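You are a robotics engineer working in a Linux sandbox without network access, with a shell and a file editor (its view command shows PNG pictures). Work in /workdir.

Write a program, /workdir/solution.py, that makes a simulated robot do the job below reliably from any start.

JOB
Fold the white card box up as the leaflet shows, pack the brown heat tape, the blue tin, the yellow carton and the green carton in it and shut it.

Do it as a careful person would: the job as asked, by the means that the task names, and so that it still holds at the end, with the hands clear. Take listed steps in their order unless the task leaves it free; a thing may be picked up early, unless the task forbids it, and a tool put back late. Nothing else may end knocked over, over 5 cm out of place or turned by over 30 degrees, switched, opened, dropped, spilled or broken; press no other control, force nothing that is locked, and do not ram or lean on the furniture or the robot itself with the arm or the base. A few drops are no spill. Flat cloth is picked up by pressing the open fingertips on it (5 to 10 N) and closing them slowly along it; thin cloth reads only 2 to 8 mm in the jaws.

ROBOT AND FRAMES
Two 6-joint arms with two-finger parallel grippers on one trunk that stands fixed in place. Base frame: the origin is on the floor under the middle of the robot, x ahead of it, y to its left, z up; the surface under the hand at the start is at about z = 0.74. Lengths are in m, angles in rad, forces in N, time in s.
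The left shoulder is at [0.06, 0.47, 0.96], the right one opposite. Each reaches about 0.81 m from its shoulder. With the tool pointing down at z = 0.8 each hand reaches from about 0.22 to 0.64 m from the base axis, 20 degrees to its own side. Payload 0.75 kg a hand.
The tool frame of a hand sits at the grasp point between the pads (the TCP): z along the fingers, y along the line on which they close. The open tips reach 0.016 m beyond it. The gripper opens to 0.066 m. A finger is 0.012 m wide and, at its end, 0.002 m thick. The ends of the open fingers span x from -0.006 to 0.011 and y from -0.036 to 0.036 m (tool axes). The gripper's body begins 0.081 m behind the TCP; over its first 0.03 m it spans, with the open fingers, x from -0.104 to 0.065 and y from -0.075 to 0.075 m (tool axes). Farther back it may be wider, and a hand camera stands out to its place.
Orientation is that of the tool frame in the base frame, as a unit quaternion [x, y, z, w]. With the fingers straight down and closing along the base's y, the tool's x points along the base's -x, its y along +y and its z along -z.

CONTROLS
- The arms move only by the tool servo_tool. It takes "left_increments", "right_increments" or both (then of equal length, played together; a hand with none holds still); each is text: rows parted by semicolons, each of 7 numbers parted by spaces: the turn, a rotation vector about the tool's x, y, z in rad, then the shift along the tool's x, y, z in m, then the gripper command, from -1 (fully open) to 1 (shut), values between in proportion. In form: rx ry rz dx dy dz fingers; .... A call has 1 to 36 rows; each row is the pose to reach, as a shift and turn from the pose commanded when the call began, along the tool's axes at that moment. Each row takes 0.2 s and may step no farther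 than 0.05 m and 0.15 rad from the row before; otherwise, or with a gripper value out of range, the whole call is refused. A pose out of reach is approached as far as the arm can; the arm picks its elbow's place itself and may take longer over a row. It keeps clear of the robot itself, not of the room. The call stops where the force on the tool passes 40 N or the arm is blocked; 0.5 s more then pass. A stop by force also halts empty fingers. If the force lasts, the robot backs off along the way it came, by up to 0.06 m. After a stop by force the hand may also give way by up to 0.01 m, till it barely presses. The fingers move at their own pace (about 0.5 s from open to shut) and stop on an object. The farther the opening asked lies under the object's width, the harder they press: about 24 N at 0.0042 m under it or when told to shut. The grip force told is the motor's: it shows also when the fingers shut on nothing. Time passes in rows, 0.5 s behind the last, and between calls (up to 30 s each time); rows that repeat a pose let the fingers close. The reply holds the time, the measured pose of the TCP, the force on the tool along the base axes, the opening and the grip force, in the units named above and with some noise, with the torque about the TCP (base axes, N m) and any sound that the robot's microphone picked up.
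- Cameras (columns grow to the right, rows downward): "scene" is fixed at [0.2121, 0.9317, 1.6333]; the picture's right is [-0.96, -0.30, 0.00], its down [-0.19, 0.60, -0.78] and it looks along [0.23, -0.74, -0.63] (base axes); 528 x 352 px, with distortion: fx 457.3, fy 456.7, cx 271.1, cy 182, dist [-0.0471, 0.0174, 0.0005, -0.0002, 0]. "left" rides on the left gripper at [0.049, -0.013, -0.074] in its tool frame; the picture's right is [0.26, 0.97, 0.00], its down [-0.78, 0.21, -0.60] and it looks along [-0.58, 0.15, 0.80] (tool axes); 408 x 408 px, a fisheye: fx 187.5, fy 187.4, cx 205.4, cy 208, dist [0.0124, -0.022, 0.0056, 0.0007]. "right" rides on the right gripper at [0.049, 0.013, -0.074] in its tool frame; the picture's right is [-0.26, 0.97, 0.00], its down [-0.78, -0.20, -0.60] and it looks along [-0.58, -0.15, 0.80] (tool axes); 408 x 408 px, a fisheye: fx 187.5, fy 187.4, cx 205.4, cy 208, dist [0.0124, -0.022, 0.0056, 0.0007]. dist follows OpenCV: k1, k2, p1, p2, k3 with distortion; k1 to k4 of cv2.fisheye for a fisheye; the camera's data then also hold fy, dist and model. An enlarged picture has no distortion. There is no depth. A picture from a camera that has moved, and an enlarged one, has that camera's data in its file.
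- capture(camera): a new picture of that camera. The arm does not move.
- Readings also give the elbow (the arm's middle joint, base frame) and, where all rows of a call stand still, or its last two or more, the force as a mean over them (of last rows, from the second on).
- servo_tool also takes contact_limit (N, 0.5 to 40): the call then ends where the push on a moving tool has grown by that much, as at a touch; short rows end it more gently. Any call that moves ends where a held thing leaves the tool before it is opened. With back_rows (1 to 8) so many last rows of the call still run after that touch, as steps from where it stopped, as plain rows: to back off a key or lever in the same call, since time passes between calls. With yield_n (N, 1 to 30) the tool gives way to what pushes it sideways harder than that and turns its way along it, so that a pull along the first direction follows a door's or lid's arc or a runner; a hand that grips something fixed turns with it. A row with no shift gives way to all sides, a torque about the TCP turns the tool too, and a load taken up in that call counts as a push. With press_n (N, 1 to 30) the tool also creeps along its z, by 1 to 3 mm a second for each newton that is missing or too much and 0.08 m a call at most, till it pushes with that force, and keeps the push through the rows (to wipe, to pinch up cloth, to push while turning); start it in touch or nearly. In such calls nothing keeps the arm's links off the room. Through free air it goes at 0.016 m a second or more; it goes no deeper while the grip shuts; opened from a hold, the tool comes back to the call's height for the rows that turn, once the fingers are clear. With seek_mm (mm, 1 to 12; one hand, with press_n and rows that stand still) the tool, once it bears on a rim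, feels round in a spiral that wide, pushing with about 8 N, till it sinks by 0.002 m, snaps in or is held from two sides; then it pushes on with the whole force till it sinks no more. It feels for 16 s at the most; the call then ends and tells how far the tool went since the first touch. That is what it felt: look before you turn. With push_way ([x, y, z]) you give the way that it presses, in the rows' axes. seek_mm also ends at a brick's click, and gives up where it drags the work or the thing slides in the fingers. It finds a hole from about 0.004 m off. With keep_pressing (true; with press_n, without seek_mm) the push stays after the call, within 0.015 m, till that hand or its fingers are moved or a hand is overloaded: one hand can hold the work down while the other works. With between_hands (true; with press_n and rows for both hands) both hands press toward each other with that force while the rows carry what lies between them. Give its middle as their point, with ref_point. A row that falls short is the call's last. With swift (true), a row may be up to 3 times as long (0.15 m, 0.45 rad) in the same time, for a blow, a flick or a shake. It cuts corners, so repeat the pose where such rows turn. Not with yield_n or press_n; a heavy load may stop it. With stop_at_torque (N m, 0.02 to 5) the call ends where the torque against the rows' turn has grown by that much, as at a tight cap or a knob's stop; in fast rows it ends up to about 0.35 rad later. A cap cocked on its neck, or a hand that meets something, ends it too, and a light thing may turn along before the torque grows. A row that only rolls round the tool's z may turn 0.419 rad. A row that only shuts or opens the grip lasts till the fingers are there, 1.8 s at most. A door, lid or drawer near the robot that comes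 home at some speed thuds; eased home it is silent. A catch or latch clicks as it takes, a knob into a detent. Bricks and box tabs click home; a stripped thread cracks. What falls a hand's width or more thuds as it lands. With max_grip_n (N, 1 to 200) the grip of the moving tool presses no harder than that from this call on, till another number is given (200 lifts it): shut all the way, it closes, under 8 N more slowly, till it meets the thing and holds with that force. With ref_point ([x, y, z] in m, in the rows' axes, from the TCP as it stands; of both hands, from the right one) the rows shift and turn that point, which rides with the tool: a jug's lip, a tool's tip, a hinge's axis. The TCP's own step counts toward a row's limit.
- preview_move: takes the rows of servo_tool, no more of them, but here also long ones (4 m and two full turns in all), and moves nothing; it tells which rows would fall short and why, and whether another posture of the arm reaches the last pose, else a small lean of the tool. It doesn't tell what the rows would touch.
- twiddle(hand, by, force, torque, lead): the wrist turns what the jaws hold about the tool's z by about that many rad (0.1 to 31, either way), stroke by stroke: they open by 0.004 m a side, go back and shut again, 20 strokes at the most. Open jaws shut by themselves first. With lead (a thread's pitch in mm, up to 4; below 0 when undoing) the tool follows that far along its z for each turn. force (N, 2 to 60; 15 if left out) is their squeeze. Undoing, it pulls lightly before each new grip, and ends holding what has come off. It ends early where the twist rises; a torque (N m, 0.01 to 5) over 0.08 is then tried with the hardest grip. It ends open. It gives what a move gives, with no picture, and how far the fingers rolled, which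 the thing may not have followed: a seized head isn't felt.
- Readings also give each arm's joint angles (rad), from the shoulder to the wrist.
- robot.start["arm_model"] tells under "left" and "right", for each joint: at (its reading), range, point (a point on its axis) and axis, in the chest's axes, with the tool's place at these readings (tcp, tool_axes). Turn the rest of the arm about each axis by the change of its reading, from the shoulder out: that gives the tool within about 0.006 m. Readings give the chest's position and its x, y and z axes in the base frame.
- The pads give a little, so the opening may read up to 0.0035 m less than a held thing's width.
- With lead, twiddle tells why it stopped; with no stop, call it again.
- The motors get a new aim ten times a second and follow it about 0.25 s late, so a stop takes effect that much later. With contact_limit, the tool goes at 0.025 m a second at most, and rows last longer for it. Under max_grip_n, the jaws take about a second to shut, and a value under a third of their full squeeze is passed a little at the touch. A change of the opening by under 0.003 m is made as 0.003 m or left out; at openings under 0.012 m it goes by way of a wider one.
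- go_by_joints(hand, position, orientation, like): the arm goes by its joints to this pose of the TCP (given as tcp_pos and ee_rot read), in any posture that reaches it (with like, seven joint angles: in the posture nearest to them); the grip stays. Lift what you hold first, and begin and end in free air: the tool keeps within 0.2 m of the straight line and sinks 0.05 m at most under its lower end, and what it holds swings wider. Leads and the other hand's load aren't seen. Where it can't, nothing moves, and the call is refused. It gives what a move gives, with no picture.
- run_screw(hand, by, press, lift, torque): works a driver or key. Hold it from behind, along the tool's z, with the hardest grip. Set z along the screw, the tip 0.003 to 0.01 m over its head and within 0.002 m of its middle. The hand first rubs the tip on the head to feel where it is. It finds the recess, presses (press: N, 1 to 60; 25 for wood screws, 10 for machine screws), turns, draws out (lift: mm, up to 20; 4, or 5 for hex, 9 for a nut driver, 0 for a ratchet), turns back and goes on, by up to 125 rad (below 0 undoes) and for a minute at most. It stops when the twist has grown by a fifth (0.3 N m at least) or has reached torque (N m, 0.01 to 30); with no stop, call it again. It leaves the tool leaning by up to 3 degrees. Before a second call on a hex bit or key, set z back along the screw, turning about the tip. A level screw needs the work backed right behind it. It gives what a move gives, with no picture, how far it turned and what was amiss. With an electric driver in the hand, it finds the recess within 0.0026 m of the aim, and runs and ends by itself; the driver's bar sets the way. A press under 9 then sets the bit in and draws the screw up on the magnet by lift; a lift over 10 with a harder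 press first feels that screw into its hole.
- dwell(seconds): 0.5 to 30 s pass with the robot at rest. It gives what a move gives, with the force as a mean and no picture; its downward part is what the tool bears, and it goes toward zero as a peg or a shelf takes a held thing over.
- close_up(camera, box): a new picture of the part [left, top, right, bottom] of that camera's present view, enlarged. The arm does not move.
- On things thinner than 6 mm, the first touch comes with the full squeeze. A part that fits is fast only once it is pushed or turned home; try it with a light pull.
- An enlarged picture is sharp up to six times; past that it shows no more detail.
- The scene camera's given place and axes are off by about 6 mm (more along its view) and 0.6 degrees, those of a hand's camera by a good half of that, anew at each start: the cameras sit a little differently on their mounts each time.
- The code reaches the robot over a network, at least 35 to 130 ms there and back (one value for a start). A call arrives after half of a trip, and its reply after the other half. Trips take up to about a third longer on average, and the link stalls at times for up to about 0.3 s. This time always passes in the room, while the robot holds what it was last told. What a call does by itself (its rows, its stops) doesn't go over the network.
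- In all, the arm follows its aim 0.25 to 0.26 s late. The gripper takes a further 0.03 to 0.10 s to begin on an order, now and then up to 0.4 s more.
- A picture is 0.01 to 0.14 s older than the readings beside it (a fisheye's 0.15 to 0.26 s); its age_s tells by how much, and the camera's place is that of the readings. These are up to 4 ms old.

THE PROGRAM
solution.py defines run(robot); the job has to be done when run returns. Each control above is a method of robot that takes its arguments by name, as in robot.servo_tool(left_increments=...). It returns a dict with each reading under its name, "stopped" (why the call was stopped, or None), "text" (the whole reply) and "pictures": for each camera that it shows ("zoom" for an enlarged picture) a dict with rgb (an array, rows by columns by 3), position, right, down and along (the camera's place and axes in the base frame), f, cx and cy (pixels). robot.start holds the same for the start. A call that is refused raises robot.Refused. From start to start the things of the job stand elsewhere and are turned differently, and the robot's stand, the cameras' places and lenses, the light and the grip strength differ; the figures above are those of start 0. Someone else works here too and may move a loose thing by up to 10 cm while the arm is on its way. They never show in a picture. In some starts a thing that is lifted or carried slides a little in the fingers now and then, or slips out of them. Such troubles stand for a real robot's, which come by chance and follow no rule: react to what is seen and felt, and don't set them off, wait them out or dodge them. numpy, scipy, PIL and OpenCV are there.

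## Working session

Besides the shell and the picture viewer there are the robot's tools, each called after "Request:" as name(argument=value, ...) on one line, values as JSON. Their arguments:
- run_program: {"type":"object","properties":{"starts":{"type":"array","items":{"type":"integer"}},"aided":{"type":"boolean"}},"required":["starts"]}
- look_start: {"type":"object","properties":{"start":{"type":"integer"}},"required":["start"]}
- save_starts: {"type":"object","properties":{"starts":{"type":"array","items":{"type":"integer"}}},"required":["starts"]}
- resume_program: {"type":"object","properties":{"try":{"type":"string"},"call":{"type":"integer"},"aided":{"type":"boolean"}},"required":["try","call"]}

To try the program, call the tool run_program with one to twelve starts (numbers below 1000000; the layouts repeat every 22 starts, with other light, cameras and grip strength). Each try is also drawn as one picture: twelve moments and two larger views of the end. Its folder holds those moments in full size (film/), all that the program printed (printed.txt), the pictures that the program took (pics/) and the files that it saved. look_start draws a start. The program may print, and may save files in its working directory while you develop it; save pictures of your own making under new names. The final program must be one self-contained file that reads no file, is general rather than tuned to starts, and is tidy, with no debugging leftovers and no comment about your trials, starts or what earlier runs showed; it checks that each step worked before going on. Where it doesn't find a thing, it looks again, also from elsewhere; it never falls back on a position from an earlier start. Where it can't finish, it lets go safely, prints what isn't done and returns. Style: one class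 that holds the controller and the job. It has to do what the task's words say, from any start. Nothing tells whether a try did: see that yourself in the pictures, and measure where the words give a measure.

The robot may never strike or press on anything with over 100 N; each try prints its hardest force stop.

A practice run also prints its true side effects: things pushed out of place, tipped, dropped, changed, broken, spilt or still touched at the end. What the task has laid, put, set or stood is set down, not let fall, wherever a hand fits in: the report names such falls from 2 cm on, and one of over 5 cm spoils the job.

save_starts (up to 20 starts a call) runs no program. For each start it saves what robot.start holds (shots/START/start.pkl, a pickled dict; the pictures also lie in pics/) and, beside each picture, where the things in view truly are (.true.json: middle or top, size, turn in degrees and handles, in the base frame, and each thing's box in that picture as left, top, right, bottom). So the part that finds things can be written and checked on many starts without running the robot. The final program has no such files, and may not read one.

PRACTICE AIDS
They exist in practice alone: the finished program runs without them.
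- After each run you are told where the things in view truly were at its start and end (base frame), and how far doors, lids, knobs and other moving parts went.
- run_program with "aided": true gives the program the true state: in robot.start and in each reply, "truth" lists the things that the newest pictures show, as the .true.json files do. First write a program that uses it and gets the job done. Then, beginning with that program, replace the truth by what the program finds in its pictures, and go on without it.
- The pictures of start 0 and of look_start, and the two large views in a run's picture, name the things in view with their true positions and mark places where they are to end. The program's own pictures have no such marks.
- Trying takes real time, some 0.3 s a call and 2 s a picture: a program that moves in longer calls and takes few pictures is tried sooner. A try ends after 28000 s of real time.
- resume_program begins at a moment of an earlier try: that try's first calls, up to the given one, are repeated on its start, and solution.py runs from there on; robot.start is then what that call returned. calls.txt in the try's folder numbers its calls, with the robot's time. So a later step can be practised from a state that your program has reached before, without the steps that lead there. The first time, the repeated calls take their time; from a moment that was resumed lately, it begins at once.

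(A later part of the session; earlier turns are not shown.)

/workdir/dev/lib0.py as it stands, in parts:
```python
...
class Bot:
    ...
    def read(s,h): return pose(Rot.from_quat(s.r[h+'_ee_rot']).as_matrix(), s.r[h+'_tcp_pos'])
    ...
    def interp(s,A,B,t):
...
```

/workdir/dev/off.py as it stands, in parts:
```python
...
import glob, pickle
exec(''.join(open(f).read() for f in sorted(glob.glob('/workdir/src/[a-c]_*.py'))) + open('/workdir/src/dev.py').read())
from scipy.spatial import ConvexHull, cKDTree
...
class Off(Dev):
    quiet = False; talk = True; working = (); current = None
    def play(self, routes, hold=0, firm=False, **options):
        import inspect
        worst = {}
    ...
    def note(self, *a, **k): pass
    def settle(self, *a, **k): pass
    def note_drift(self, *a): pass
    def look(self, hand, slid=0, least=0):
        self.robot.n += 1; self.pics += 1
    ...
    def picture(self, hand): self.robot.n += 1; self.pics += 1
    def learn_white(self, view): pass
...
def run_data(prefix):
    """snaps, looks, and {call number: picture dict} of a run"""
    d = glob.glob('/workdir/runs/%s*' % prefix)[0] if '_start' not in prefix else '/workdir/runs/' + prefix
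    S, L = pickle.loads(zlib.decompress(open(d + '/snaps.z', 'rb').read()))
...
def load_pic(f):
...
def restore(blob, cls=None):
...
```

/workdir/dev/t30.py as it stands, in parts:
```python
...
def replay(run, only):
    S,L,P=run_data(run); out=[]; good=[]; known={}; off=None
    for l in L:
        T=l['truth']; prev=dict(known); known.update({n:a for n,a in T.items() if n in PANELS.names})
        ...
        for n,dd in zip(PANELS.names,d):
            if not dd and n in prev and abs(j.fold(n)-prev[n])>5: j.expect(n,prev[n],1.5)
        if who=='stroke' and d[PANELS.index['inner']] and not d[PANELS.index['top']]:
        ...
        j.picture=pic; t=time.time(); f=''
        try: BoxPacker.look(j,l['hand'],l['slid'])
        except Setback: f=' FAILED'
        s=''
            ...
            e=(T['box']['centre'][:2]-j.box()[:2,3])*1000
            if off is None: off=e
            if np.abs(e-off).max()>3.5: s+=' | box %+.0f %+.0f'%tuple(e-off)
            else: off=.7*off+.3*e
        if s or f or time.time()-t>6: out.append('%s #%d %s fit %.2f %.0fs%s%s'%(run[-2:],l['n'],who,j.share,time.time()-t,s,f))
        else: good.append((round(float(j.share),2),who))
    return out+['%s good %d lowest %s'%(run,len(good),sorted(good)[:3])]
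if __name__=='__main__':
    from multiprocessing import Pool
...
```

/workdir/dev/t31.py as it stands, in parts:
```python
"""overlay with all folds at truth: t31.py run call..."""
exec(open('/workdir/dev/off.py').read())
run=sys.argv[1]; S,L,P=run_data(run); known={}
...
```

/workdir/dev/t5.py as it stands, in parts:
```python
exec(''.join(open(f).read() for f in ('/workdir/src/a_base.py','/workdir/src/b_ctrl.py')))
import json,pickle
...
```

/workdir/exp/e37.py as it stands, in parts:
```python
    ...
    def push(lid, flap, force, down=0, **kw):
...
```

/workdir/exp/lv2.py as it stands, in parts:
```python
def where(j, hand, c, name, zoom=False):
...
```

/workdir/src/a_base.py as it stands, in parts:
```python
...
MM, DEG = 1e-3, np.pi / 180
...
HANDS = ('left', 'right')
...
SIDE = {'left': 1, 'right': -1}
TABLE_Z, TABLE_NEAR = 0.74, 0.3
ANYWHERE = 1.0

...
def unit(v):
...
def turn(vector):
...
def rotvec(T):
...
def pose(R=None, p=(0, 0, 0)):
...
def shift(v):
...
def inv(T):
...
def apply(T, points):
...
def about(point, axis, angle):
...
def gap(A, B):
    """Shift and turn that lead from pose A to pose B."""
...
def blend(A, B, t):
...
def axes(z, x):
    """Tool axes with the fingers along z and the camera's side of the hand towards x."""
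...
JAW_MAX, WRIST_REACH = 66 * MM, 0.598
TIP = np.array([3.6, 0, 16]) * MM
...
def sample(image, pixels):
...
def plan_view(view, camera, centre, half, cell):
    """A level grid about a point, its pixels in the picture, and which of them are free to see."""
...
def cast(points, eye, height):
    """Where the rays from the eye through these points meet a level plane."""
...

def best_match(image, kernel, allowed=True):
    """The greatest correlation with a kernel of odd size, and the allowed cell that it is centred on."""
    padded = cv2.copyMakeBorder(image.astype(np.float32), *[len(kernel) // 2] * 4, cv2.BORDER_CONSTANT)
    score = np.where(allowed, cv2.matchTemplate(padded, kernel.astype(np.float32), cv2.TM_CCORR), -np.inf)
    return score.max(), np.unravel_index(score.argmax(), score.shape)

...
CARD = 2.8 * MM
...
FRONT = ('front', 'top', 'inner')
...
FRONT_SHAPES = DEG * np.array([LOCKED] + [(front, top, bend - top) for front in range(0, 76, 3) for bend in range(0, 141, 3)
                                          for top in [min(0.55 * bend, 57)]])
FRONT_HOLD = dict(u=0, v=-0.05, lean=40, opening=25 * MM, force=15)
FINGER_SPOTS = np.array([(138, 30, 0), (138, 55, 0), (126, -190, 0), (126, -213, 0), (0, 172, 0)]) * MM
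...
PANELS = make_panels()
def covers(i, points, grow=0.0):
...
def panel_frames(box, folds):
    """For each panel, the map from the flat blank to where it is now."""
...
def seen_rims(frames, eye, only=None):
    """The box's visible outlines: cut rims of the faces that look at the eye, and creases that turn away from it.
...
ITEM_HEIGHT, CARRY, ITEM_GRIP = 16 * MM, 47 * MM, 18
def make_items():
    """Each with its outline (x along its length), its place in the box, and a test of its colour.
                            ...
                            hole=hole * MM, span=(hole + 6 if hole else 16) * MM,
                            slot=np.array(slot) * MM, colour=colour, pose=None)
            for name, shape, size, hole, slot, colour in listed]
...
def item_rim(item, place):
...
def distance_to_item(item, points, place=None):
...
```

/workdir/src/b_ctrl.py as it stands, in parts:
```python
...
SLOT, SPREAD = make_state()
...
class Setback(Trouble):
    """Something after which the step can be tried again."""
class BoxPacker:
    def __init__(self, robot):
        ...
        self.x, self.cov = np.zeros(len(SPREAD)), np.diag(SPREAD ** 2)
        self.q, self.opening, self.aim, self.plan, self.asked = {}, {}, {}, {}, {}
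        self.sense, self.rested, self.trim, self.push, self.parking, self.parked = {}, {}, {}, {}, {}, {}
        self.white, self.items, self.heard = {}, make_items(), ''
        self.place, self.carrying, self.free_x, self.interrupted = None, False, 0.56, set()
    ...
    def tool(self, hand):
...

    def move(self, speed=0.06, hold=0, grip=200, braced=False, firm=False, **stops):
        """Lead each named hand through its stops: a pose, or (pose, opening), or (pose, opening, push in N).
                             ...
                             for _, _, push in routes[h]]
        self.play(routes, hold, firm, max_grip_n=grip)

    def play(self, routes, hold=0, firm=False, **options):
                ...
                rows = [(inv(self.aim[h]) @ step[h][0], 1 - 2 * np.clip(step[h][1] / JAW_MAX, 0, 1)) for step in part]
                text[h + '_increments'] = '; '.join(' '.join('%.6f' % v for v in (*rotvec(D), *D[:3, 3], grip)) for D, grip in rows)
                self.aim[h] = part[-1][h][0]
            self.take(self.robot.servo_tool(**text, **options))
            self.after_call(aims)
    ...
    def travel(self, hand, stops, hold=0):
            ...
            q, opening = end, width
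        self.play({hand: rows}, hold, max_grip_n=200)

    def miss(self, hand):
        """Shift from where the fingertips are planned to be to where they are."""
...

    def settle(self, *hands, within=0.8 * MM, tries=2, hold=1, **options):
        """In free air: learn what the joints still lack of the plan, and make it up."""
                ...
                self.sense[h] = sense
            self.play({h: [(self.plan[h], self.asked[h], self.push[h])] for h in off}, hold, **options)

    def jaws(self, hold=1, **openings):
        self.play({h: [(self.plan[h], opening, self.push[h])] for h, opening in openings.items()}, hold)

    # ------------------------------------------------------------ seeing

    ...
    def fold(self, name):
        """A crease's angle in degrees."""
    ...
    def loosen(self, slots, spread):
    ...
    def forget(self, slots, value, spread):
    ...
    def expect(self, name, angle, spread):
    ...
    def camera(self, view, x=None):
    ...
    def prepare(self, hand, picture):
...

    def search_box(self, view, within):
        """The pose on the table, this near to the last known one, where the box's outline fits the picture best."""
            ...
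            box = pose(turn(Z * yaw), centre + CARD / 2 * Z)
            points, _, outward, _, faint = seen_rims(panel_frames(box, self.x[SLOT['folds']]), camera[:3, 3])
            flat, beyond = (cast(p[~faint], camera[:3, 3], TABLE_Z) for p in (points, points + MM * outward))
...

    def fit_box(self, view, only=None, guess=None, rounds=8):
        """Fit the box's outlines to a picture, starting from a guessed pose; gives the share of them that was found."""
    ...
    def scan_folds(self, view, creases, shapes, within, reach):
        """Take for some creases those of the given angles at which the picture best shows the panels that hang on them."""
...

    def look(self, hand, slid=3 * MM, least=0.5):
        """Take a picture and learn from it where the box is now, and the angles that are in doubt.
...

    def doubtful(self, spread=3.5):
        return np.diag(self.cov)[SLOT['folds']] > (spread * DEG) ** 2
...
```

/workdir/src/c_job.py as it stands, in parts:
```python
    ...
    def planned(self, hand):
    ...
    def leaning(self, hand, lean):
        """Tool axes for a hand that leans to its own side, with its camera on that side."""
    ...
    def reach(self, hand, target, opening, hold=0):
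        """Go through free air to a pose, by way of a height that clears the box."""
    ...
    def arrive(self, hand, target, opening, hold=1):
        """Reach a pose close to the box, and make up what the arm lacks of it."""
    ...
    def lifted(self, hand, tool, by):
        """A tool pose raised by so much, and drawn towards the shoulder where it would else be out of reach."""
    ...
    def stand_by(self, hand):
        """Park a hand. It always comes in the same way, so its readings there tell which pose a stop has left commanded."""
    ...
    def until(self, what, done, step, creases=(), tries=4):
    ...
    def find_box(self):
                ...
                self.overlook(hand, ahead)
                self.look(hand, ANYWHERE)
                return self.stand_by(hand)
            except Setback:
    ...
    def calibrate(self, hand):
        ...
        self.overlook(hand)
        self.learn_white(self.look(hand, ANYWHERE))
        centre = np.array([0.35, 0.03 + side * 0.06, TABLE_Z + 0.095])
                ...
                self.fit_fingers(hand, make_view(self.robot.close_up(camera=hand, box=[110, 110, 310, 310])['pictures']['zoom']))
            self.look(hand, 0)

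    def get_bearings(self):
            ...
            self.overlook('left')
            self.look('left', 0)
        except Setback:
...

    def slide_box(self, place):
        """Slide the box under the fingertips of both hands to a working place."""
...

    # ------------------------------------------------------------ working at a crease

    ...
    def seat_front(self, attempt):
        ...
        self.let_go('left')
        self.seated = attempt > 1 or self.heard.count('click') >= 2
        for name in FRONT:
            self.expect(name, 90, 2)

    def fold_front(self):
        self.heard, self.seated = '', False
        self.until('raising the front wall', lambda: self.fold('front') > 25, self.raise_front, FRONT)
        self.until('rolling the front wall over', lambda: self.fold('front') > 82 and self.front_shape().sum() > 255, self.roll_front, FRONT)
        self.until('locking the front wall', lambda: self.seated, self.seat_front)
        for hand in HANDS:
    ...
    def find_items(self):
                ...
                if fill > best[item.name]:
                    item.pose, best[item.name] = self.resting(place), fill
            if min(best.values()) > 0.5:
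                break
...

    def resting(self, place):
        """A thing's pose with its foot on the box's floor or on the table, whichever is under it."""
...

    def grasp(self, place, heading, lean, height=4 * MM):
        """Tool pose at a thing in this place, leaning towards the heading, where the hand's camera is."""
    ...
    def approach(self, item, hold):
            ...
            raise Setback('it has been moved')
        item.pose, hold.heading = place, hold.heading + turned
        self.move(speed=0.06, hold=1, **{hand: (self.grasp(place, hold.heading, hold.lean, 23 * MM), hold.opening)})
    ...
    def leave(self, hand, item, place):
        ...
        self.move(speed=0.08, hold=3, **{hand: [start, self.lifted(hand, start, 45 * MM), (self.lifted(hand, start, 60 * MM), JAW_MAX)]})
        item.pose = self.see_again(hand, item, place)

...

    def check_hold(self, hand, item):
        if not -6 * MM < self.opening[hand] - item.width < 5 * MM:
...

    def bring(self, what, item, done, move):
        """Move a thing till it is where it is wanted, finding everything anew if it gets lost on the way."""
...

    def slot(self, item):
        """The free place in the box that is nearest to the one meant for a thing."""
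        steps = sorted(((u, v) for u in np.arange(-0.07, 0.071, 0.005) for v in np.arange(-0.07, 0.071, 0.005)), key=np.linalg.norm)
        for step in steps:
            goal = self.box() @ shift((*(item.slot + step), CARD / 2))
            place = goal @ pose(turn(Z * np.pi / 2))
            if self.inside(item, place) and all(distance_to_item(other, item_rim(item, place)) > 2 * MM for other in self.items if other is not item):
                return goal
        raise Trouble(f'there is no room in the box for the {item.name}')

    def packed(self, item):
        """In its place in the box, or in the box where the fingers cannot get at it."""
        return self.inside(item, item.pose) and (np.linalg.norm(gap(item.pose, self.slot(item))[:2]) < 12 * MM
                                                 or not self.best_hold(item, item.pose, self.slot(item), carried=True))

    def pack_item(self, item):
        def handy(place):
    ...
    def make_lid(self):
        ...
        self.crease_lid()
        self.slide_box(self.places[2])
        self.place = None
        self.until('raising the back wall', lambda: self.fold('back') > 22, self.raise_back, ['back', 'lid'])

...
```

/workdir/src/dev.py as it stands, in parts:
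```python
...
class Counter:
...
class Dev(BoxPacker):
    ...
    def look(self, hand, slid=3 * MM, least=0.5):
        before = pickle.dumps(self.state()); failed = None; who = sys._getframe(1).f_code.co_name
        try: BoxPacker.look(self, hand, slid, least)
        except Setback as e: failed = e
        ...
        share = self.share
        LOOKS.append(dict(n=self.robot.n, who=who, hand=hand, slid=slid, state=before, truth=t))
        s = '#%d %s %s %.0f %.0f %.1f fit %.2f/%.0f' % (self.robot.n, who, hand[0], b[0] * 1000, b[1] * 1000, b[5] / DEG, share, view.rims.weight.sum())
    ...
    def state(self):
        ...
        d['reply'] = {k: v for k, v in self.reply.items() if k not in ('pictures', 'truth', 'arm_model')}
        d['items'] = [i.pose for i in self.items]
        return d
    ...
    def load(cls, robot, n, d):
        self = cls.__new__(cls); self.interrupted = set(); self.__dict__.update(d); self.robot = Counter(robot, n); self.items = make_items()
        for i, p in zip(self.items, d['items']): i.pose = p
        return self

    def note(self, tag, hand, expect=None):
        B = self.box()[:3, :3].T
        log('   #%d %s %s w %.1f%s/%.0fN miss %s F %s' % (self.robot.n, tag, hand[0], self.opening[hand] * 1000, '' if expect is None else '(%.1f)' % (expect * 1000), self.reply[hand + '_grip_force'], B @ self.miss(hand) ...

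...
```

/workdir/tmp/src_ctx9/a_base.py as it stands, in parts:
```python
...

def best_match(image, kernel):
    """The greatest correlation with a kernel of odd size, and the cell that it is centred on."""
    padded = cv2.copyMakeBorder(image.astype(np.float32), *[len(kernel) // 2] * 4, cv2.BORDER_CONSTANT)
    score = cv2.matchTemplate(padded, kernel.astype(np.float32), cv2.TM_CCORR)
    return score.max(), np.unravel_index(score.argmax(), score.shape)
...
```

View /workdir/tmp/m.png

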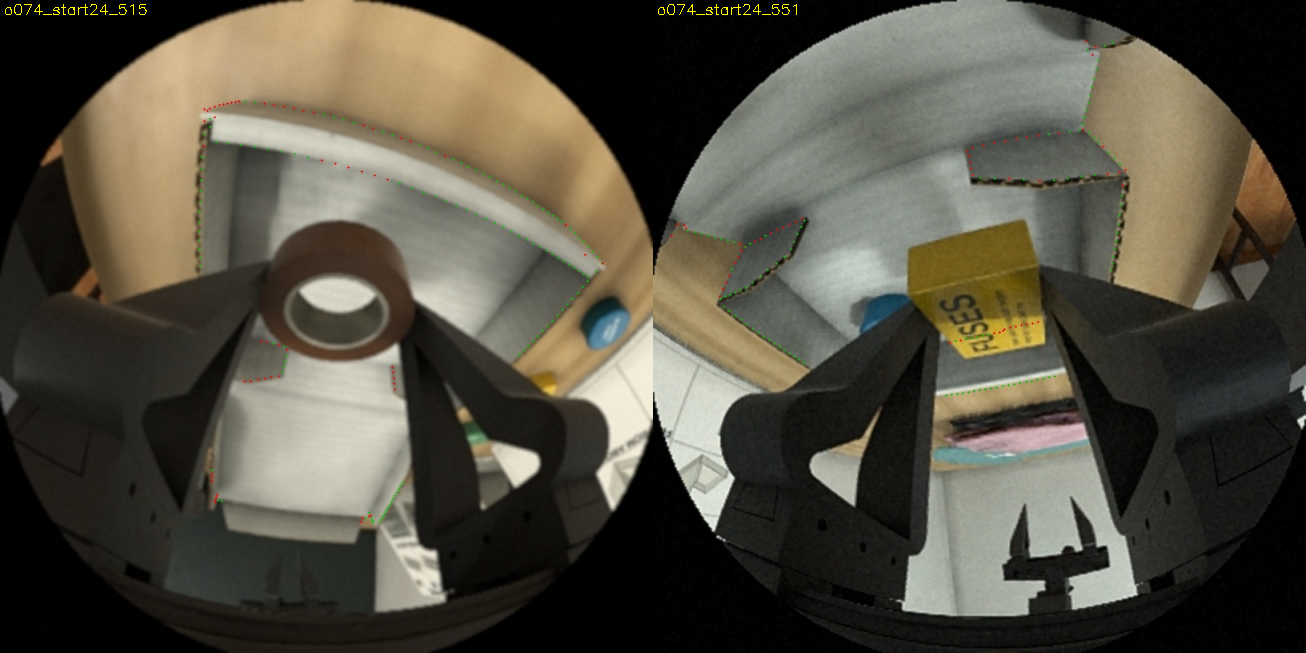

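```bash
cd /workdir; cp -r src tmp/src_ctx11; python3 - <<'E'
import re
def sub(s,a,b,n=1):
    assert s.count(a)>=1,(a,s.count(a))
    return s.replace(a,b) if n==0 else s.replace(a,b,n)
s=open('src/a_base.py').read()
s=sub(s,"""FRONT_HOLD =""","""LID_SHAPES = DEG * np.array([(88, 93)] + [(back, lid) for back in range(0, 91, 3) for lid in range(-5, back, 5)])
FRONT_HOLD =""")
s=sub(s,"colour=colour, pose=None)","colour=colour, pose=None, in_box=None, moves=0)")
open('src/a_base.py','w').write(s)

s=open('src/b_ctrl.py').read()
s=sub(s,"self.white, self.items, self.heard = {}, make_items(), ''","self.white, self.items, self.heard, self.locked = {}, make_items(), '', ()")
s=sub(s,"def move(self, speed=0.06, hold=0, grip=200,","def move(self, speed=0.06, hold=0, grip=None,")
s=sub(s,"self.play(routes, hold, firm, max_grip_n=grip)","self.play(routes, hold, firm, grip)")
s=sub(s,"""    def play(self, routes, hold=0, firm=False, **options):
        count =""","""    def play(self, routes, hold=0, firm=False, grip=None):
        \"\"\"Send rows to the arms, each aim leading its plan by what the joints will give to sag, friction and push.\"\"\"
        grip = grip or (ITEM_GRIP if self.carrying else 200)
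        count =""")
s=sub(s,"' '.join('%.6f' % v for v in (*rotvec(D), *D[:3, 3], grip)) for D, grip in rows)","' '.join('%.6f' % v for v in (*rotvec(D), *D[:3, 3], shut)) for D, shut in rows)")
s=sub(s,"self.robot.servo_tool(**text, **options)","self.robot.servo_tool(**text, max_grip_n=grip)")
s=sub(s,"self.play({hand: rows}, hold, max_grip_n=200)","self.play({hand: rows}, hold)")
s=sub(s,"tries=2, hold=1, **options):","tries=2, hold=1):")
s=sub(s,"for h in off}, hold, **options)","for h in off}, hold)")
a=s.index("    def jaws("); b=s.index("    # ------------------------------------------------------------ seeing")
s=s[:a]+s[b:]
a=s.index("    def look("); b=s.index("    def doubtful(")
s=s[:a]+'''    def look(self, hand, slid=3 * MM, far=45 * MM, least=0.5):
        """Take a picture and learn from it where the box is now, and the angles that are in doubt.

        If the fit is poor, the box may have slid as far as `far`, or the panels that fit worst may stand otherwise."""
        view, before = self.picture(hand), (self.x, self.cov)

        def fitted(slid, bent=None):
            self.x, self.cov = before[0].copy(), before[1].copy()
            if bent is not None:
                self.loosen(SLOT['folds'][bent], 12 * DEG)
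            share = self.locate(view, slid)
            seen, found = (np.bincount(view.rims.panel, view.rims.weight * hit, len(PANELS.names)) for hit in (1, view.hit))
            amiss = (seen > 6) & (found < 0.3 * seen) & ~np.isin(PANELS.names, ('base', *self.locked))
            return SimpleNamespace(share=share, found=found.sum(), slid=slid, x=self.x, cov=self.cov, amiss=amiss)

        def better(fit, other, by):
            return other if other.share > fit.share + by and (other.found > fit.found + 3 or fit.share < 0.4) else fit

        fit = fitted(slid)
        if far and fit.share < 0.78:
            fit = better(fit, fitted(far), 0.08)
        if far and fit.amiss.any():
            fit = better(fit, fitted(fit.slid, fit.amiss), 0.03)
        self.share = fit.share
        if fit.share < least:
            self.x, self.cov = before
            raise Setback('the box is not where it was')
        self.x, self.cov = fit.x, fit.cov
        for item in self.items:
            if item.in_box is not None:
                item.pose = self.box() @ item.in_box
        return view

    def locate(self, view, slid):
        """Fit the box to a picture after it may have slid so far; gives the share of its outlines that was found."""
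        self.loosen(SLOT['box'][[0, 1, 5]], min(slid, 0.1) * np.array([1, 1, 8]))
        doubtful, front, lid = self.doubtful(), [PANELS.index[name] for name in FRONT], [PANELS.index['back'], PANELS.index['lid']]
        doubtful[front[1:]] |= doubtful[front].any()
        if slid > 30 * MM:
            expected, spreads = self.x[SLOT['folds']], np.sqrt(np.diag(self.cov)[SLOT['folds']])
            known = PANELS.moved_by @ self.doubtful(10) == 0
            guess = self.search_box(view, slid, known)
            self.x[SLOT['box'][[0, 1, 5]]] = *guess[:2, 3], rotvec(guess)[2]
            self.fit_box(view, known, guess)
            self.forget(SLOT['folds'][doubtful], expected[doubtful], spreads[doubtful])
        rough = self.x.copy(), self.cov.copy()
        if doubtful.any():
            self.fit_box(view, PANELS.moved_by @ doubtful == 0)
            if doubtful[front].any():
                self.scan_folds(view, front, FRONT_SHAPES, 2.5, 5)
            if doubtful[lid].all():
                self.scan_folds(view, lid, LID_SHAPES, 2.5, 6)
            for i in np.flatnonzero(self.doubtful()):
                least = -75 if 'ear' in PANELS.names[i] else 0
                self.scan_folds(view, [i], np.arange(least, 130, 1.5)[:, None] * DEG, np.inf, 2.5)
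            angles, (self.x, self.cov) = self.x[SLOT['folds'][doubtful]], rough
            self.forget(SLOT['folds'][doubtful], angles, 2.5 * DEG)
        return self.fit_box(view)

'''+s[b:]
s=sub(s,"def search_box(self, view, within):","def search_box(self, view, within, only):")
s=sub(s,"self.x[SLOT['folds']]), camera[:3, 3])","self.x[SLOT['folds']]), camera[:3, 3], only)")
open('src/b_ctrl.py','w').write(s)

s=open('src/c_job.py').read()
s=sub(s,"""                self.look(hand, ANYWHERE)
                return""","""                self.look(hand, 6 * MM, ANYWHERE, least=0.55)
                return""")
s=sub(s,"self.learn_white(self.look(hand, ANYWHERE))","self.learn_white(self.look(hand, ANYWHERE, far=0))")
s=sub(s,"self.look(hand, 0)","self.look(hand, 0, far=0)")
s=sub(s,"self.look('left', 0)","self.look('left', 0, far=0)")
a=s.index("    def slide_box("); b=s.index("    # ------------------------------------------------------------ working at a crease")
s=s[:a]+'''    def assume_box(self, place):
        self.x[SLOT['box'][[0, 1, 5]]] = *place[:2, 3], rotvec(place)[2]

    def drag_blank(self, place, force):
        """Slide the blank under the fingertips of both hands."""
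        spots = {'left': (-0.02, 0.03, CARD / 2), 'right': (0.045, -0.2, CARD / 2)}

        def touch(hand, box, up=0.0, force=0.0, way=0):
            R = self.leaning(hand, 14)
            return pose(R, apply(box, spots[hand]) + (up + MM) * Z - R @ TIP), 4 * MM, force * (0.35 * way - Z)

        for hand in HANDS:
            self.reach(hand, *touch(hand, self.box(), 60 * MM)[:2], hold=2)
        self.look('left')
        start = self.box()
        self.move(speed=0.08, **{h: touch(h, start, 5 * MM) for h in HANDS})
        self.move(speed=0.02, hold=1, **{h: [touch(h, start), touch(h, start, 0, force)] for h in HANDS})
        steps = 1 + int(max(np.linalg.norm(gap(touch(h, start)[0], touch(h, place)[0])) for h in HANDS) / (8 * MM))
        beyond = about(apply(place, -0.085 * Y), Z, np.clip(0.4 * gap(start, place)[5], -4 * DEG, 4 * DEG)) @ place
        path = [blend(start, beyond, t) for t in np.linspace(0, 1, steps + 1)[1:]]
        ways = {h: unit(apply(beyond, spots[h]) - apply(start, spots[h]) + 1e-6) for h in HANDS}
        self.move(speed=0.1, hold=2, **{h: [touch(h, box, 0, force, ways[h]) for box in path] for h in HANDS})
        self.note('dragged', 'left'); self.note('dragged', 'right')
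        self.assume_box(place)
        self.move(speed=0.12, hold=3, **{h: [touch(h, beyond, 0, force * t) for t in np.linspace(1, -0.2, 7)]
                                         + [(touch(h, place, 110 * MM)[0], JAW_MAX)] for h in HANDS})
        self.look('left', 10 * MM)

    def lead_box(self, place):
        """Slide the box by its front wall."""
        x, y, _ = self.box()[:3, 3]
        R = turn(Y * np.interp(x - 0.6 * y, (0.31, 0.5), (4, 27)) * DEG) @ axes(-Z, -X)
        hold = pose(R, (np.clip(0.37 - x, -0.04, 0.05), 0.0683, 0.025) - R @ TIP)

        def above(box, height):
            return self.lifted('left', box @ hold, height)

        self.stand_by('right')
        self.reach('left', above(self.box(), 80 * MM), JAW_MAX, hold=3)
        self.look('left')
        start = self.box()
        self.arrive('left', above(start, 25 * MM), 26 * MM)
        self.move(speed=0.05, left=start @ hold)
        self.move(hold=5, grip=14, left=(start @ hold, 0))
        self.move(speed=0.05, hold=2, grip=14, left=[blend(start, place, t) @ hold for t in np.linspace(0.1, 1, 10)])
        self.note('led', 'left')
        self.assume_box(place)
        self.move(speed=0.08, hold=3, left=[(place @ hold, opening * MM) for opening in (10, 14, 20, 26)]
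                  + [above(place, 25 * MM), (above(place, 90 * MM), JAW_MAX)])
        self.look('left', 6 * MM)

    def slide_box(self, place):
        """Bring the box to a working place, and keep it there from now on."""
        self.place = None
        self.until('sliding the box', lambda: self.lies_at(place, 6 * MM),
                   lambda attempt: self.lead_box(place) if self.locked else self.drag_blank(place, 6 + attempt), tries=6)
        self.place = place
        for hand in HANDS:
            self.stand_by(hand)

'''+s[b:]
s=sub(s,"""        self.seated = attempt > 1 or self.heard.count('click') >= 2
        for name in FRONT:
            self.expect(name, 90, 2)
""","""        for name in FRONT:
            self.expect(name, 89.5, 0.7)
        if attempt > 1 or self.heard.count('click') >= 2:
            self.locked = (*FRONT, 'front ear+', 'front ear-', 'side+', 'side-')
""")
s=sub(s,"self.heard, self.seated = '', False","self.heard = ''")
s=sub(s,"lambda: self.seated,","lambda: self.locked,")
s=sub(s,"""        self.slide_box(self.places[2])
        self.place = None
""","""        self.slide_box(self.places[2])
""")
# items
s=sub(s,"""                    item.pose, best[item.name] = self.resting(place), fill
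""","""                    best[item.name] = fill
                    self.record(item, place)
""")
a=s.index("    def resting("); b=s.index("    def grasp(")
s=s[:a]+'''    def record(self, item, place):
        """Note where a thing lies, with its foot on the box's floor or on the table, whichever is under it."""
        inside = covers(0, apply(inv(self.box()), place[None, :3, 3]))[0]
        item.pose = shift((TABLE_Z + inside * CARD - place[2, 3]) * Z) @ place
        item.in_box = inv(self.box()) @ item.pose if inside else None

'''+s[b:]
s=sub(s,"item.pose, hold.heading = place, hold.heading + turned","self.record(item, place)\n        hold.heading += turned")
s=sub(s,"item.pose = self.see_again(hand, item, place)","self.record(item, self.see_again(hand, item, place))")
a=s.index("    def check_hold("); b=s.index("    def bring(")
s=s[:a]+'''    def holds(self, hand, item):
        return -6 * MM < self.opening[hand] - item.width < 5 * MM

    def lower(self, hand, tool):
        self.move(speed=0.05, hold=1, **{hand: [shift(40 * MM * Z) @ tool, shift(22 * MM * Z) @ tool]})
        self.settle(hand, within=1.2 * MM)
        self.move(speed=0.03, hold=2, **{hand: [tool, (tool, 0, -2 * Z)]})
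        self.note('down', hand)

    def release(self, hand, item, place):
        self.carrying = False
        self.move(speed=0.03, hold=3, **{hand: (self.planned(hand), item.width + 6 * MM)})
        self.leave(hand, item, place)

    def carry(self, item, goal, hold):
        """Take a thing, carry it just over the height of the box's walls, and set it down at the goal.

        If the box is no longer there, or something is in the way, the thing is put back where it lay."""
        def check():
            if not self.holds(hand, item):
                raise Setback('it is not in the fingers')

        hand, box = hold.hand, self.box()
        self.approach(item, hold)
        origin, taken = item.pose, self.planned(hand)
        self.move(hold=6, grip=ITEM_GRIP, **{hand: (taken, 0)})
        self.note('gripped', hand, item.width)
        check()
        self.carrying = True
        start, over = (shift((TABLE_Z + CARRY - place[2, 3]) * Z) @ place for place in (origin, goal))
        path = [self.grasp(start, hold.heading, hold.lean), self.grasp(over, hold.turned, hold.end)]
        u, v, _ = apply(inv(box), origin[:3, 3])
        if u > 0.1 and v < -0.06:
            beside = shift(box[:3, :3] @ (0.125 - u, -0.05 - v, 0)) @ start
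            path.insert(1, self.lifted(hand, self.grasp(beside, rotvec(goal)[2] + SIDE[hand] * 115 * DEG, max(hold.lean, hold.end)), 0))
        path = [shift(self.miss(hand)[2] * Z) @ stop for stop in path]
        in_hand = apply(inv(self.tool(hand)), origin[:3, 3]) * (1, 0, 1)
        try:
            self.move(speed=0.1, hold=3, **{hand: path})
            check()
            self.look(hand, 1.5 * MM, least=0.45)
            if not self.lies_at(box, 10 * MM):
                raise Setback('the box has been moved')
            goal = self.box() @ inv(box) @ goal
            down = self.grasp(goal, hold.turned, hold.end)
            self.lower(hand, shift(goal[:3, 3] - apply(down, in_hand)) @ down)
        except Setback:
            if self.holds(hand, item):
                self.move(speed=0.08, **{hand: [(stop, 0) for stop in path[::-1]]})
                self.lower(hand, taken)
                self.release(hand, item, origin)
            raise
        item.moves += 1
        self.release(hand, item, goal)

'''+s[b:]
a=s.index("    def slot("); b=s.index("    def pack_item(")
s=s[:a]+'''    def slot(self, item):
        """The place in the box that is nearest to the one meant for a thing, and as free of the others as can be."""
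        def cost(step):
            place = self.box() @ pose(turn(Z * np.pi / 2), (*(item.slot + step), CARD / 2))
            room = min(distance_to_item(other, item_rim(item, place)) for other in self.items if other is not item)
            return np.linalg.norm(step) + 10 * max(4 * MM - room, 0) + (not self.inside(item, place))

        steps = np.arange(-0.036, 0.037, 0.003)
        return self.box() @ shift((*(item.slot + min(((u, v) for u in steps for v in steps), key=cost)), CARD / 2))

    def packed(self, item):
        """In its place in the box, or in the box where it cannot be put any better."""
        return self.inside(item, item.pose) and (item.moves > 2 or np.linalg.norm(gap(item.pose, self.slot(item))[:2]) < 7 * MM
                                                 or not self.best_hold(item, item.pose, self.slot(item), carried=True))

'''+s[b:]
open('src/c_job.py','w').write(s)

s=open('src/dev.py').read()
s=sub(s,"def look(self, hand, slid=3 * MM, least=0.5):","def look(self, hand, slid=3 * MM, far=45 * MM, least=0.5):")
s=sub(s,"BoxPacker.look(self, hand, slid, least)","BoxPacker.look(self, hand, slid, far, least)")
s=sub(s,"hand=hand, slid=slid, state","hand=hand, slid=slid, far=far, least=least, state")
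s=sub(s,"d['items'] = [i.pose for i in self.items]","d['items'] = [i.pose for i in self.items]; d['more'] = [(i.in_box, i.moves) for i in self.items]")
s=sub(s,"self.interrupted = set(); self.__dict__.update(d)","self.interrupted = set(); self.locked = (*FRONT, 'front ear+', 'front ear-', 'side+', 'side-') if d.get('seated') else (); self.__dict__.update(d)")
s=sub(s,"""        for i, p in zip(self.items, d['items']): i.pose = p
""","""        for i, p in zip(self.items, d['items']): i.pose = p
        for i, m in zip(self.items, d.get('more', [])): i.in_box, i.moves = m
        if d.get('seated'):
            for n in FRONT: self.expect(n, 89.5, .7)
            self.seated = False
""")
open('src/dev.py','w').write(s)
E
grep -n "look(" src/c_job.py | grep -v "look(hand)\|look('left')\|overlook"; sed -n 138,150p dev/off.py; ./mk.sh exp/all.py
```

```text
108:                self.look(hand, 6 * MM, ANYWHERE, least=0.55)
118:        self.learn_white(self.look(hand, ANYWHERE, far=0))
125:            self.look(hand, 0, far=0)
140:            self.look('left', 0, far=0)
181:        self.look('left', 10 * MM)
204:        self.look('left', 6 * MM)
287:            self.look(hand, least=0.62)
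381:        self.look(hand, MM)
390:        self.look(hand, MM)
408:        self.look('left', MM)
434:        self.look('left', MM)
564:        self.look('right', MM)
650:            self.look('left', 6 * MM, least=0.62)
826:            self.look(hand, 1.5 * MM, least=0.45)
def load_pic(f):
    p = json.load(open(f[:-3] + 'json')); p['rgb'] = cv2.imread(f)[:, :, ::-1].copy(); return p
def restore(blob, cls=None):
    st = pickle.loads(blob); st = st if isinstance(st, tuple) else (0, st)
    return (cls or Dev).load(SimpleNamespace(start={}, Refused=Exception), *st)
```

```bash
cd /workdir; sed -i "s/try: BoxPacker.look(j,l\['hand'\],l\['slid'\])/try: BoxPacker.look(j,l['hand'],*((l['slid'],l['far'],l['least']) if 'far' in l else (6*MM,ANYWHERE) if l['slid']>.5 else (1.5*MM,) if l['who']=='carry' else (l['slid'],)))/" dev/t30.py dev/t20.py; time python3 dev/t30.py 074 find_box carry raise_back bring_lid shut_lid tuck_flap 2>&1 | cut -c1-200
```

```text
23 #404 carry fit 0.45 3s | back 0>0/T32 FAILED
23 #485 tuck_flap fit 0.30 2s | back 32>32/T91 FAILED
074_start23 good 7 lowest [(0.64, 'bring_lid'), (0.65, 'carry'), (0.67, 'carry')]
24 #515 carry fit 0.44 3s | back 0>0/T31 FAILED
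24 #532 carry fit 0.56 1s | box +1 +8
24 #551 carry fit 0.48 1s FAILED
074_start24 good 3 lowest [(0.79, 'find_box'), (0.82, 'raise_back'), (0.9, 'carry')]
074_start25 good 0 lowest []
26 #401 raise_back fit 0.73 3s | box -2 -9
26 #415 carry fit 0.13 3s FAILED
26 #420 find_box fit 0.15 4s FAILED
26 #424 find_box fit 0.76 5s | box -1 -11
26 #428 find_box fit 0.72 4s | box -1 -5
26 #448 carry fit 0.53 2s | box -1 -6
26 #466 carry fit 0.71 1s | box -0 -10
26 #495 carry fit 0.70 1s | box -1 -11
26 #522 carry fit 0.70 1s | box -1 -10
26 #533 bring_lid fit 0.63 2s | box -1 -11
26 #542 tuck_flap fit 0.58 2s | box +0 -11
26 #550 find_box fit 0.65 6s | lid 6>5/T-0 | flap 69>55/T70 | box -0 -5
26 #554 find_box fit 0.67 7s | flap 69>100/T70 | box +0 -10
26 #558 find_box fit 0.70 6s | box -0 -5
26 #562 find_box fit 0.60 6s | box +1 -10
074_start26 good 1 lowest [(0.64, 'find_box')]
074_start28 good 0 lowest []
30 #553 carry fit 0.46 3s | back 0>0/T31 FAILED
30 #643 tuck_flap fit 0.25 3s | back 31>31/T91 | flap 70>70/T62 FAILED
074_start30 good 6 lowest [(0.5, 'shut_lid'), (0.61, 'carry'), (0.64, 'carry')]
074_start31 good 1 lowest [(0.82, 'find_box')]
40 #450 carry fit 0.48 2s | back 0>0/T32 FAILED
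40 #532 tuck_flap fit 0.20 3s | back 32>32/T91 | flap 69>69/T63 | back ear+ 90>90/T97 | back ear- 90>90/T97 FAILED
074_start40 good 6 lowest [(0.59, 'shut_lid'), (0.61, 'carry'), (0.65, 'bring_lid')]
real	1m6.190s
user	1m49.488s
sys	0m0.390s
```

```bash
cd /workdir; python3 - <<'E'
s=open('dev/t30.py').read()
s=s.replace("if not dd and n in prev and abs(j.fold(n)-prev[n])>5: j.expect(n,prev[n],1.5)","if not dd and n in T and abs(j.fold(n)-T[n])>5: j.expect(n,T[n],1.5)")
s=s.replace("""            if off is None: off=e
            if np.abs(e-off).max()>3.5: s+=' | box %+.0f %+.0f'%tuple(e-off)
            else: off=.7*off+.3*e
""","""            if np.abs(e-off).max()>3: s+=' | box %+.0f %+.0f'%tuple(e-off)
""")
s=s.replace("known={}; off=None","known={}\n    off=np.median([(b['truth']['box']['centre'][:2]-restore(S[b['n']]).box()[:2,3])*1000 for b in L[9:40] if 'box' in b['truth']],0)")
open('dev/t30.py','w').write(s)
E
time python3 dev/t30.py 074 find_box carry raise_back bring_lid shut_lid tuck_flap 2>&1 | cut -c1-200
```

```text
074_start23 good 9 lowest [(0.64, 'bring_lid'), (0.65, 'carry'), (0.67, 'carry')]
24 #532 carry fit 0.56 1s | box -1 +9
24 #551 carry fit 0.48 2s FAILED
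074_start24 good 4 lowest [(0.67, 'carry'), (0.79, 'find_box'), (0.82, 'raise_back')]
074_start25 good 0 lowest []
26 #355 find_box fit 0.64 7s | box +1 +12
26 #401 raise_back fit 0.73 3s | box -1 +3
26 #415 carry fit 0.12 1s FAILED
26 #420 find_box fit 0.15 4s FAILED
26 #428 find_box fit 0.72 4s | box -0 +7
26 #448 carry fit 0.53 1s | box -1 +6
26 #550 find_box fit 0.65 6s | lid 6>5/T-0 | flap 69>55/T70 | box +0 +7
26 #554 find_box fit 0.67 6s | flap 69>100/T70
26 #558 find_box fit 0.70 7s | box +0 +7
26 #562 find_box fit 0.60 6s
074_start26 good 6 lowest [(0.58, 'tuck_flap'), (0.63, 'bring_lid'), (0.7, 'carry')]
074_start28 good 0 lowest []
074_start30 good 8 lowest [(0.5, 'shut_lid'), (0.61, 'carry'), (0.64, 'carry')]
074_start31 good 1 lowest [(0.82, 'find_box')]
40 #466 carry fit 0.66 1s | box +0 +4
40 #549 shut_lid fit 0.59 1s | box -3 +3
074_start40 good 6 lowest [(0.61, 'carry'), (0.65, 'bring_lid'), (0.66, 'carry')]
real	1m8.793s
user	1m49.073s
sys	0m0.372s
```

```bash
cd /workdir; grep "^#" runs/074_start26/log.txt | sed -n '/#33[0-9]/,/#405/p' | cut -c1-150; python3 dev/t20.py 074_start26 355 420 428; python3 dev/mont.py 3 0.6 tmp/o074_start26_{355,420,428}.jpg
```

```text
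#337 step r 382 103 -2.9 fit 0.75/139 (T-1 +1 -0) | wing+ 94
#342 lever_up r 381 102 -2.8 fit 0.82/80 (T-0 +1 -0)
#350 stroke r 381 102 -2.8 fit 0.51/75 (T+2 +13 +1) | flap 10/T17 FAILED
#355 find_box l 382 112 -2.3 fit 0.80/225 (T+1 +3 +0) | wing+ ~96
#361 hold_down l 383 113 -2.3 fit 0.88/106 (T+0 +2 +0) | wing+ 94
#373 step r 383 113 -2.6 fit 0.84/99 (T-0 +2 +1) | flap 70
#379 drag l 383 112 -2.5 fit 0.77/109 (T+0 +2 +1) | front 89
#384 drag l 383 67 -4.8 fit 0.76/197 (T+0 +2 -0)
#391 hold_down l 383 67 -4.9 fit 0.80/140 (T+0 +2 -0) | wing+ ~96
#401 raise_back r 383 67 -5.0 fit 0.74/179 (T-0 +3 +0) | back ~34 | lid ~-2
#415 carry l 383 67 -5.0 fit 0.11/115 (T-30 -64 +8) FAILED
#420 find_box l 383 67 -5.0 fit 0.23/57 (T-30 -64 +8) | lid -0 FAILED
#424 find_box r 383 67 -5.0 fit 0.44/241 (T-30 -64 +8) | back 32 | wing+ 94 FAILED
#428 find_box l 353 -4 2.5 fit 0.72/105 (T+0 +7 +1) | back ~34
#448 carry l 353 -3 2.5 fit 0.56/129 (T+0 +6 +1) | top 79/T90 | inner 101/T89 | back 32 | lid ~-2 | back ear- 99/T89 | wing+ ~92
#466 carry r 352 0 2.6 fit 0.63/83 (T+1 +3 +0) | top 78/T90 | inner 100/T89 | back ear- ~99
#495 carry r 352 2 3.3 fit 0.65/127 (T+1 +1 -0) | top 78/T90 | inner 100/T89 | lid -0 | back ear- 98/T89
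#522 carry r 353 2 2.5 fit 0.61/141 (T+0 +2 +0) | top 79/T90 | inner 100/T89 | wing+ 92/T94
#533 bring_lid l 353 3 2.3 fit 0.54/114 (T+0 +1 +1) | top 81/T90 | inner 100/T89 | back ~117 | back ear- ~91 | wing+ ~92
#542 tuck_flap l 352 0 2.2 fit 0.55/103 (T+2 +3 +1) | top 81/T90 | inner 100/T89 | back 88/T32 | lid ~6 | back ear- 92/T89
#550 find_box l 352 0 2.2 fit 0.27/197 (T+2 +3 +1) | top 81/T90 | inner ~100 | back ~88 | lid 6/T-0 | back ear- ~92 | wing+ 92/T94 FAILED
#554 find_box r 352 0 2.2 fit 0.30/103 (T+2 +3 +1) | top 81/T90 | back 88/T32 | lid 6/T-0 | wing+ 92/T94 FAILED
#558 find_box l 352 0 2.2 fit 0.23/133 (T+2 +3 +1) | top ~81 | back ~88 | lid 6/T-0 | wing+ 92/T94 FAILED
#562 find_box r 352 0 2.2 fit 0.10/53 (T+2 +3 +1) | top 81/T90 | lid 6/T-0 | back ear- 92/T89 | wing+ 92/T94 FAILED
074_start26 #355 find_box fit 0.66 3.2s
074_start26 #420 find_box fit 0.16 2.8s FAILED
074_start26 #428 find_box fit 0.31 3.6s
(490, 1470, 3)
```

View /workdir/tmp/m.png

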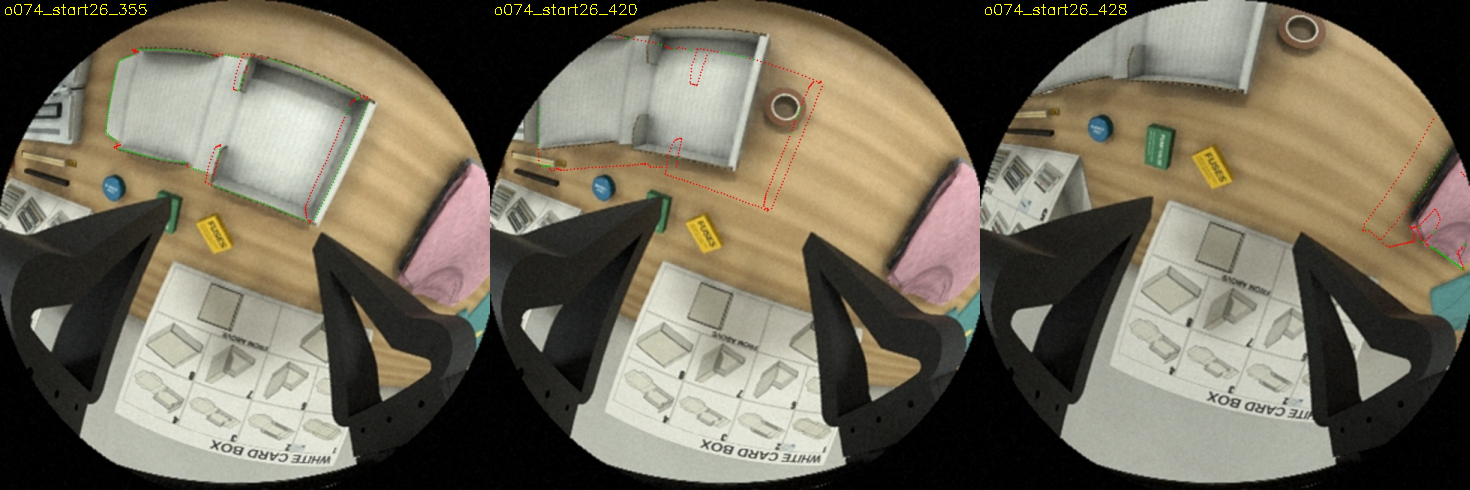

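```bash
cd /workdir; python3 - <<'E'
s=open('src/b_ctrl.py').read()
a=s.index("    def search_box("); b=s.index("    def fit_box(")
s=s[:a]+'''    def search_box(self, view, within, only):
        """The pose on the table, this near to the last known one, where the outline of these panels fits the picture best."""
        camera, cell, half = self.camera(view), 3 * MM, 170
        eye = camera[:3, 3]
        _, pixels, free = plan_view(view, camera, np.r_[eye[:2], TABLE_Z], half, cell)
        slope = np.stack(np.gradient(sample(view.card, pixels))[::-1], -1) * free[..., None]
        slope = cv2.GaussianBlur(slope / (np.linalg.norm(slope, axis=-1, keepdims=True) + 0.04), (0, 0), 1.3)
        slope[[0, -1]] = slope[:, [0, -1]] = 0
        step = max(within / 36, cell)
        shifts = np.mgrid[-within:within:step, -within:within:step].reshape(2, -1).T
        shifts, turned, found = shifts[np.linalg.norm(shifts, axis=1) < within], min(5 * within, 50 * DEG), []
        for yaw in np.arange(-turned, turned, 2 * DEG):
            box = about(self.box()[:3, 3], Z, yaw) @ self.box()
            points, _, outward, _, faint = seen_rims(panel_frames(box, self.x[SLOT['folds']]), eye, only)
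            scale = (eye[2] - TABLE_Z) / np.maximum(eye[2] - points[:, 2], MM)
            flat, beyond = (cast(p, eye, TABLE_Z) for p in (points, points + MM * outward))
            keep = ~faint & (scale < 3)
            cells = ((flat - eye[:2])[keep, None] + scale[keep, None, None] * shifts) / cell + half
            scores = np.einsum('nsi,ni->s', sample(slope, cells), unit(flat - beyond)[keep]) if keep.any() else np.zeros(1)
            found.append((scores.max(), shift((*shifts[scores.argmax()], 0)) @ box))
        return max(found, key=lambda f: f[0])[1]

'''+s[b:]
s=s.replace("""        self.q, self.opening, self.aim,""","""        self.x[SLOT['box'][[0, 1, 5]]] = 0.38, 0.06, -0.1
        self.q, self.opening, self.aim,""")
open('src/b_ctrl.py','w').write(s)
s=open('src/a_base.py').read()
s=s.replace("ANYWHERE = 1.0","ANYWHERE = 0.21")
s=s.replace('''def best_match(image, kernel, allowed=True):
    """The greatest correlation with a kernel of odd size, and the allowed cell that it is centred on."""''','''def best_match(image, kernel):
    """The greatest correlation with a kernel of odd size, and the cell that it is centred on."""''')
s=s.replace("score = np.where(allowed, cv2.matchTemplate(padded, kernel.astype(np.float32), cv2.TM_CCORR), -np.inf)","score = cv2.matchTemplate(padded, kernel.astype(np.float32), cv2.TM_CCORR)")
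open('src/a_base.py','w').write(s)
E
cat > dev/t32.py <<'E'
"""first looks + displaced priors. t32.py RUN first | RUN far who.."""
exec(open('/workdir/dev/off.py').read())
import time
def replay(run, mode, only):
    S,L,P=run_data(run); out=[]; rng=np.random.default_rng(int(run.split('start')[1])); n=bad=0; tt=0
    for l in (L[:1] if mode=='first' else L):
        T=l['truth']
        if l['n'] not in P or 'box' not in T or only and l['who'] not in only: continue
        j=restore(l['state']); d=j.doubtful()
        for m,dd in zip(PANELS.names,d):
            if not dd and m in T and abs(j.fold(m)-T[m])>5: j.expect(m,T[m],1.5)
        if mode=='first': j.x[SLOT['box'][[0,1,5]]]=.38,.06,-.1; args=(ANYWHERE,0)
        else:
            ref=restore(S[l['n']]).box()[:2,3]; r=.1 if mode=='far' else .03; a=rng.uniform(0,7)
            j.x[SLOT['box'][[0,1,5]]]+=r*np.cos(a),r*np.sin(a),rng.uniform(-1,1)*r*2.5; args=(6*MM,ANYWHERE) if mode=='far' else (3*MM,)
        def pic(hand): j.view=j.prepare(hand, load_pic(P[l['n']])); return j.view
        j.picture=pic; t=time.time(); f=''
        try: BoxPacker.look(j,l['hand'],*args)
        except Setback: f=' FAILED'
        e=(T['box']['centre'][:2]-(j.box()[:2,3]))*1000 if mode=='first' else (ref-j.box()[:2,3])*1000
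        n+=1; tt=max(tt,time.time()-t)
        if f or np.abs(e).max()>(25 if mode=='first' else 3): out.append('%s #%d %s fit %.2f box %+.0f %+.0f%s'%(run[4:],l['n'],l['who'],j.share,*e,f))
    return out,n,tt
if __name__=='__main__':
    from multiprocessing import Pool
    cv2.setNumThreads(1)
    runs=[os.path.basename(d) for p in sys.argv[1].split(',') for d in sorted(glob.glob('/workdir/runs/%s*'%p))]
    with Pool(2) as p:
        R=p.starmap(replay,[(r,sys.argv[2],sys.argv[3:]) for r in runs],1)
    print('\n'.join(x for o in R for x in o[0])); print('looks',sum(o[1] for o in R),'slowest',max(o[2] for o in R))
E
time python3 dev/t32.py 068,071,074 first; time python3 dev/t32.py 074 far find_box drag shut_lid
```

```text
looks 28 slowest 4.488592863082886
start23 #264 drag fit 0.24 box -28 +96 FAILED
start23 #369 drag fit 0.37 box +52 -86 FAILED
start23 #374 drag fit 0.35 box +85 +66 FAILED
start24 #254 drag fit 0.32 box -46 +89 FAILED
start24 #259 drag fit 0.25 box -24 +89 FAILED
start24 #294 drag fit 0.64 box -1 +8
start24 #335 drag fit 0.65 box -0 +8
start24 #388 drag fit 0.11 box +21 +97 FAILED
start24 #479 drag fit 0.20 box -42 +90 FAILED
start24 #484 drag fit 0.24 box +101 +16 FAILED
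start25 #294 drag fit 0.23 box -66 -74 FAILED
start25 #312 drag fit 0.52 box -28 +2
start25 #344 drag fit 0.35 box +50 +86 FAILED
start25 #349 drag fit 0.24 box +40 -94 FAILED
start25 #384 drag fit 0.43 box +86 -49 FAILED
start25 #509 drag fit 0.40 box +91 +39 FAILED
start25 #514 drag fit 0.26 box +45 +89 FAILED
start26 #247 drag fit 0.59 box -0 -10
start26 #266 drag fit 0.15 box +73 +67 FAILED
start26 #355 find_box fit 0.07 box -89 -34 FAILED
start26 #379 drag fit 0.29 box -16 -99 FAILED
start26 #420 find_box fit 0.21 box +71 -70 FAILED
start26 #424 find_box fit 0.76 box +30 +65
start26 #550 find_box fit 0.24 box -93 -36 FAILED
start26 #554 find_box fit 0.29 box -20 +98 FAILED
start26 #558 find_box fit 0.27 box +40 +91 FAILED
start26 #562 find_box fit 0.23 box +100 +9 FAILED
start28 #240 drag fit 0.41 box -94 -33 FAILED
start28 #248 drag fit 0.48 box +83 +55 FAILED
start28 #288 drag fit 0.06 box -84 +53 FAILED
start28 #385 drag fit 0.17 box -33 -95 FAILED
start28 #390 drag fit 0.29 box +34 +94 FAILED
start30 #282 drag fit 0.37 box +42 +91 FAILED
start30 #287 drag fit 0.28 box +94 +32 FAILED
start30 #328 drag fit 0.51 box +32 +10
start30 #360 drag fit 0.52 box +31 +9
start30 #478 drag fit 0.44 box +7 -101 FAILED
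start30 #519 drag fit 0.32 box +98 +18 FAILED
start30 #524 drag fit 0.26 box +71 -68 FAILED
start31 #256 drag fit 0.39 box -23 +94 FAILED
start31 #261 drag fit 0.71 box +0 -7
start31 #264 drag fit 0.45 box +41 -91 FAILED
start31 #269 drag fit 0.73 box -0 -7
start31 #323 drag fit 0.63 box -0 +7
start31 #388 drag fit 0.13 box +8 +99 FAILED
start40 #306 drag fit 0.27 box +25 +98 FAILED
start40 #413 drag fit 0.42 box -9 -101 FAILED
start40 #549 shut_lid fit 0.34 box -53 -82 FAILED
looks 110 slowest 7.991133689880371
real	0m56.473s
user	1m47.685s
sys	0m2.128s

real	3m30.855s
user	6m24.588s
sys	0m5.077s
```

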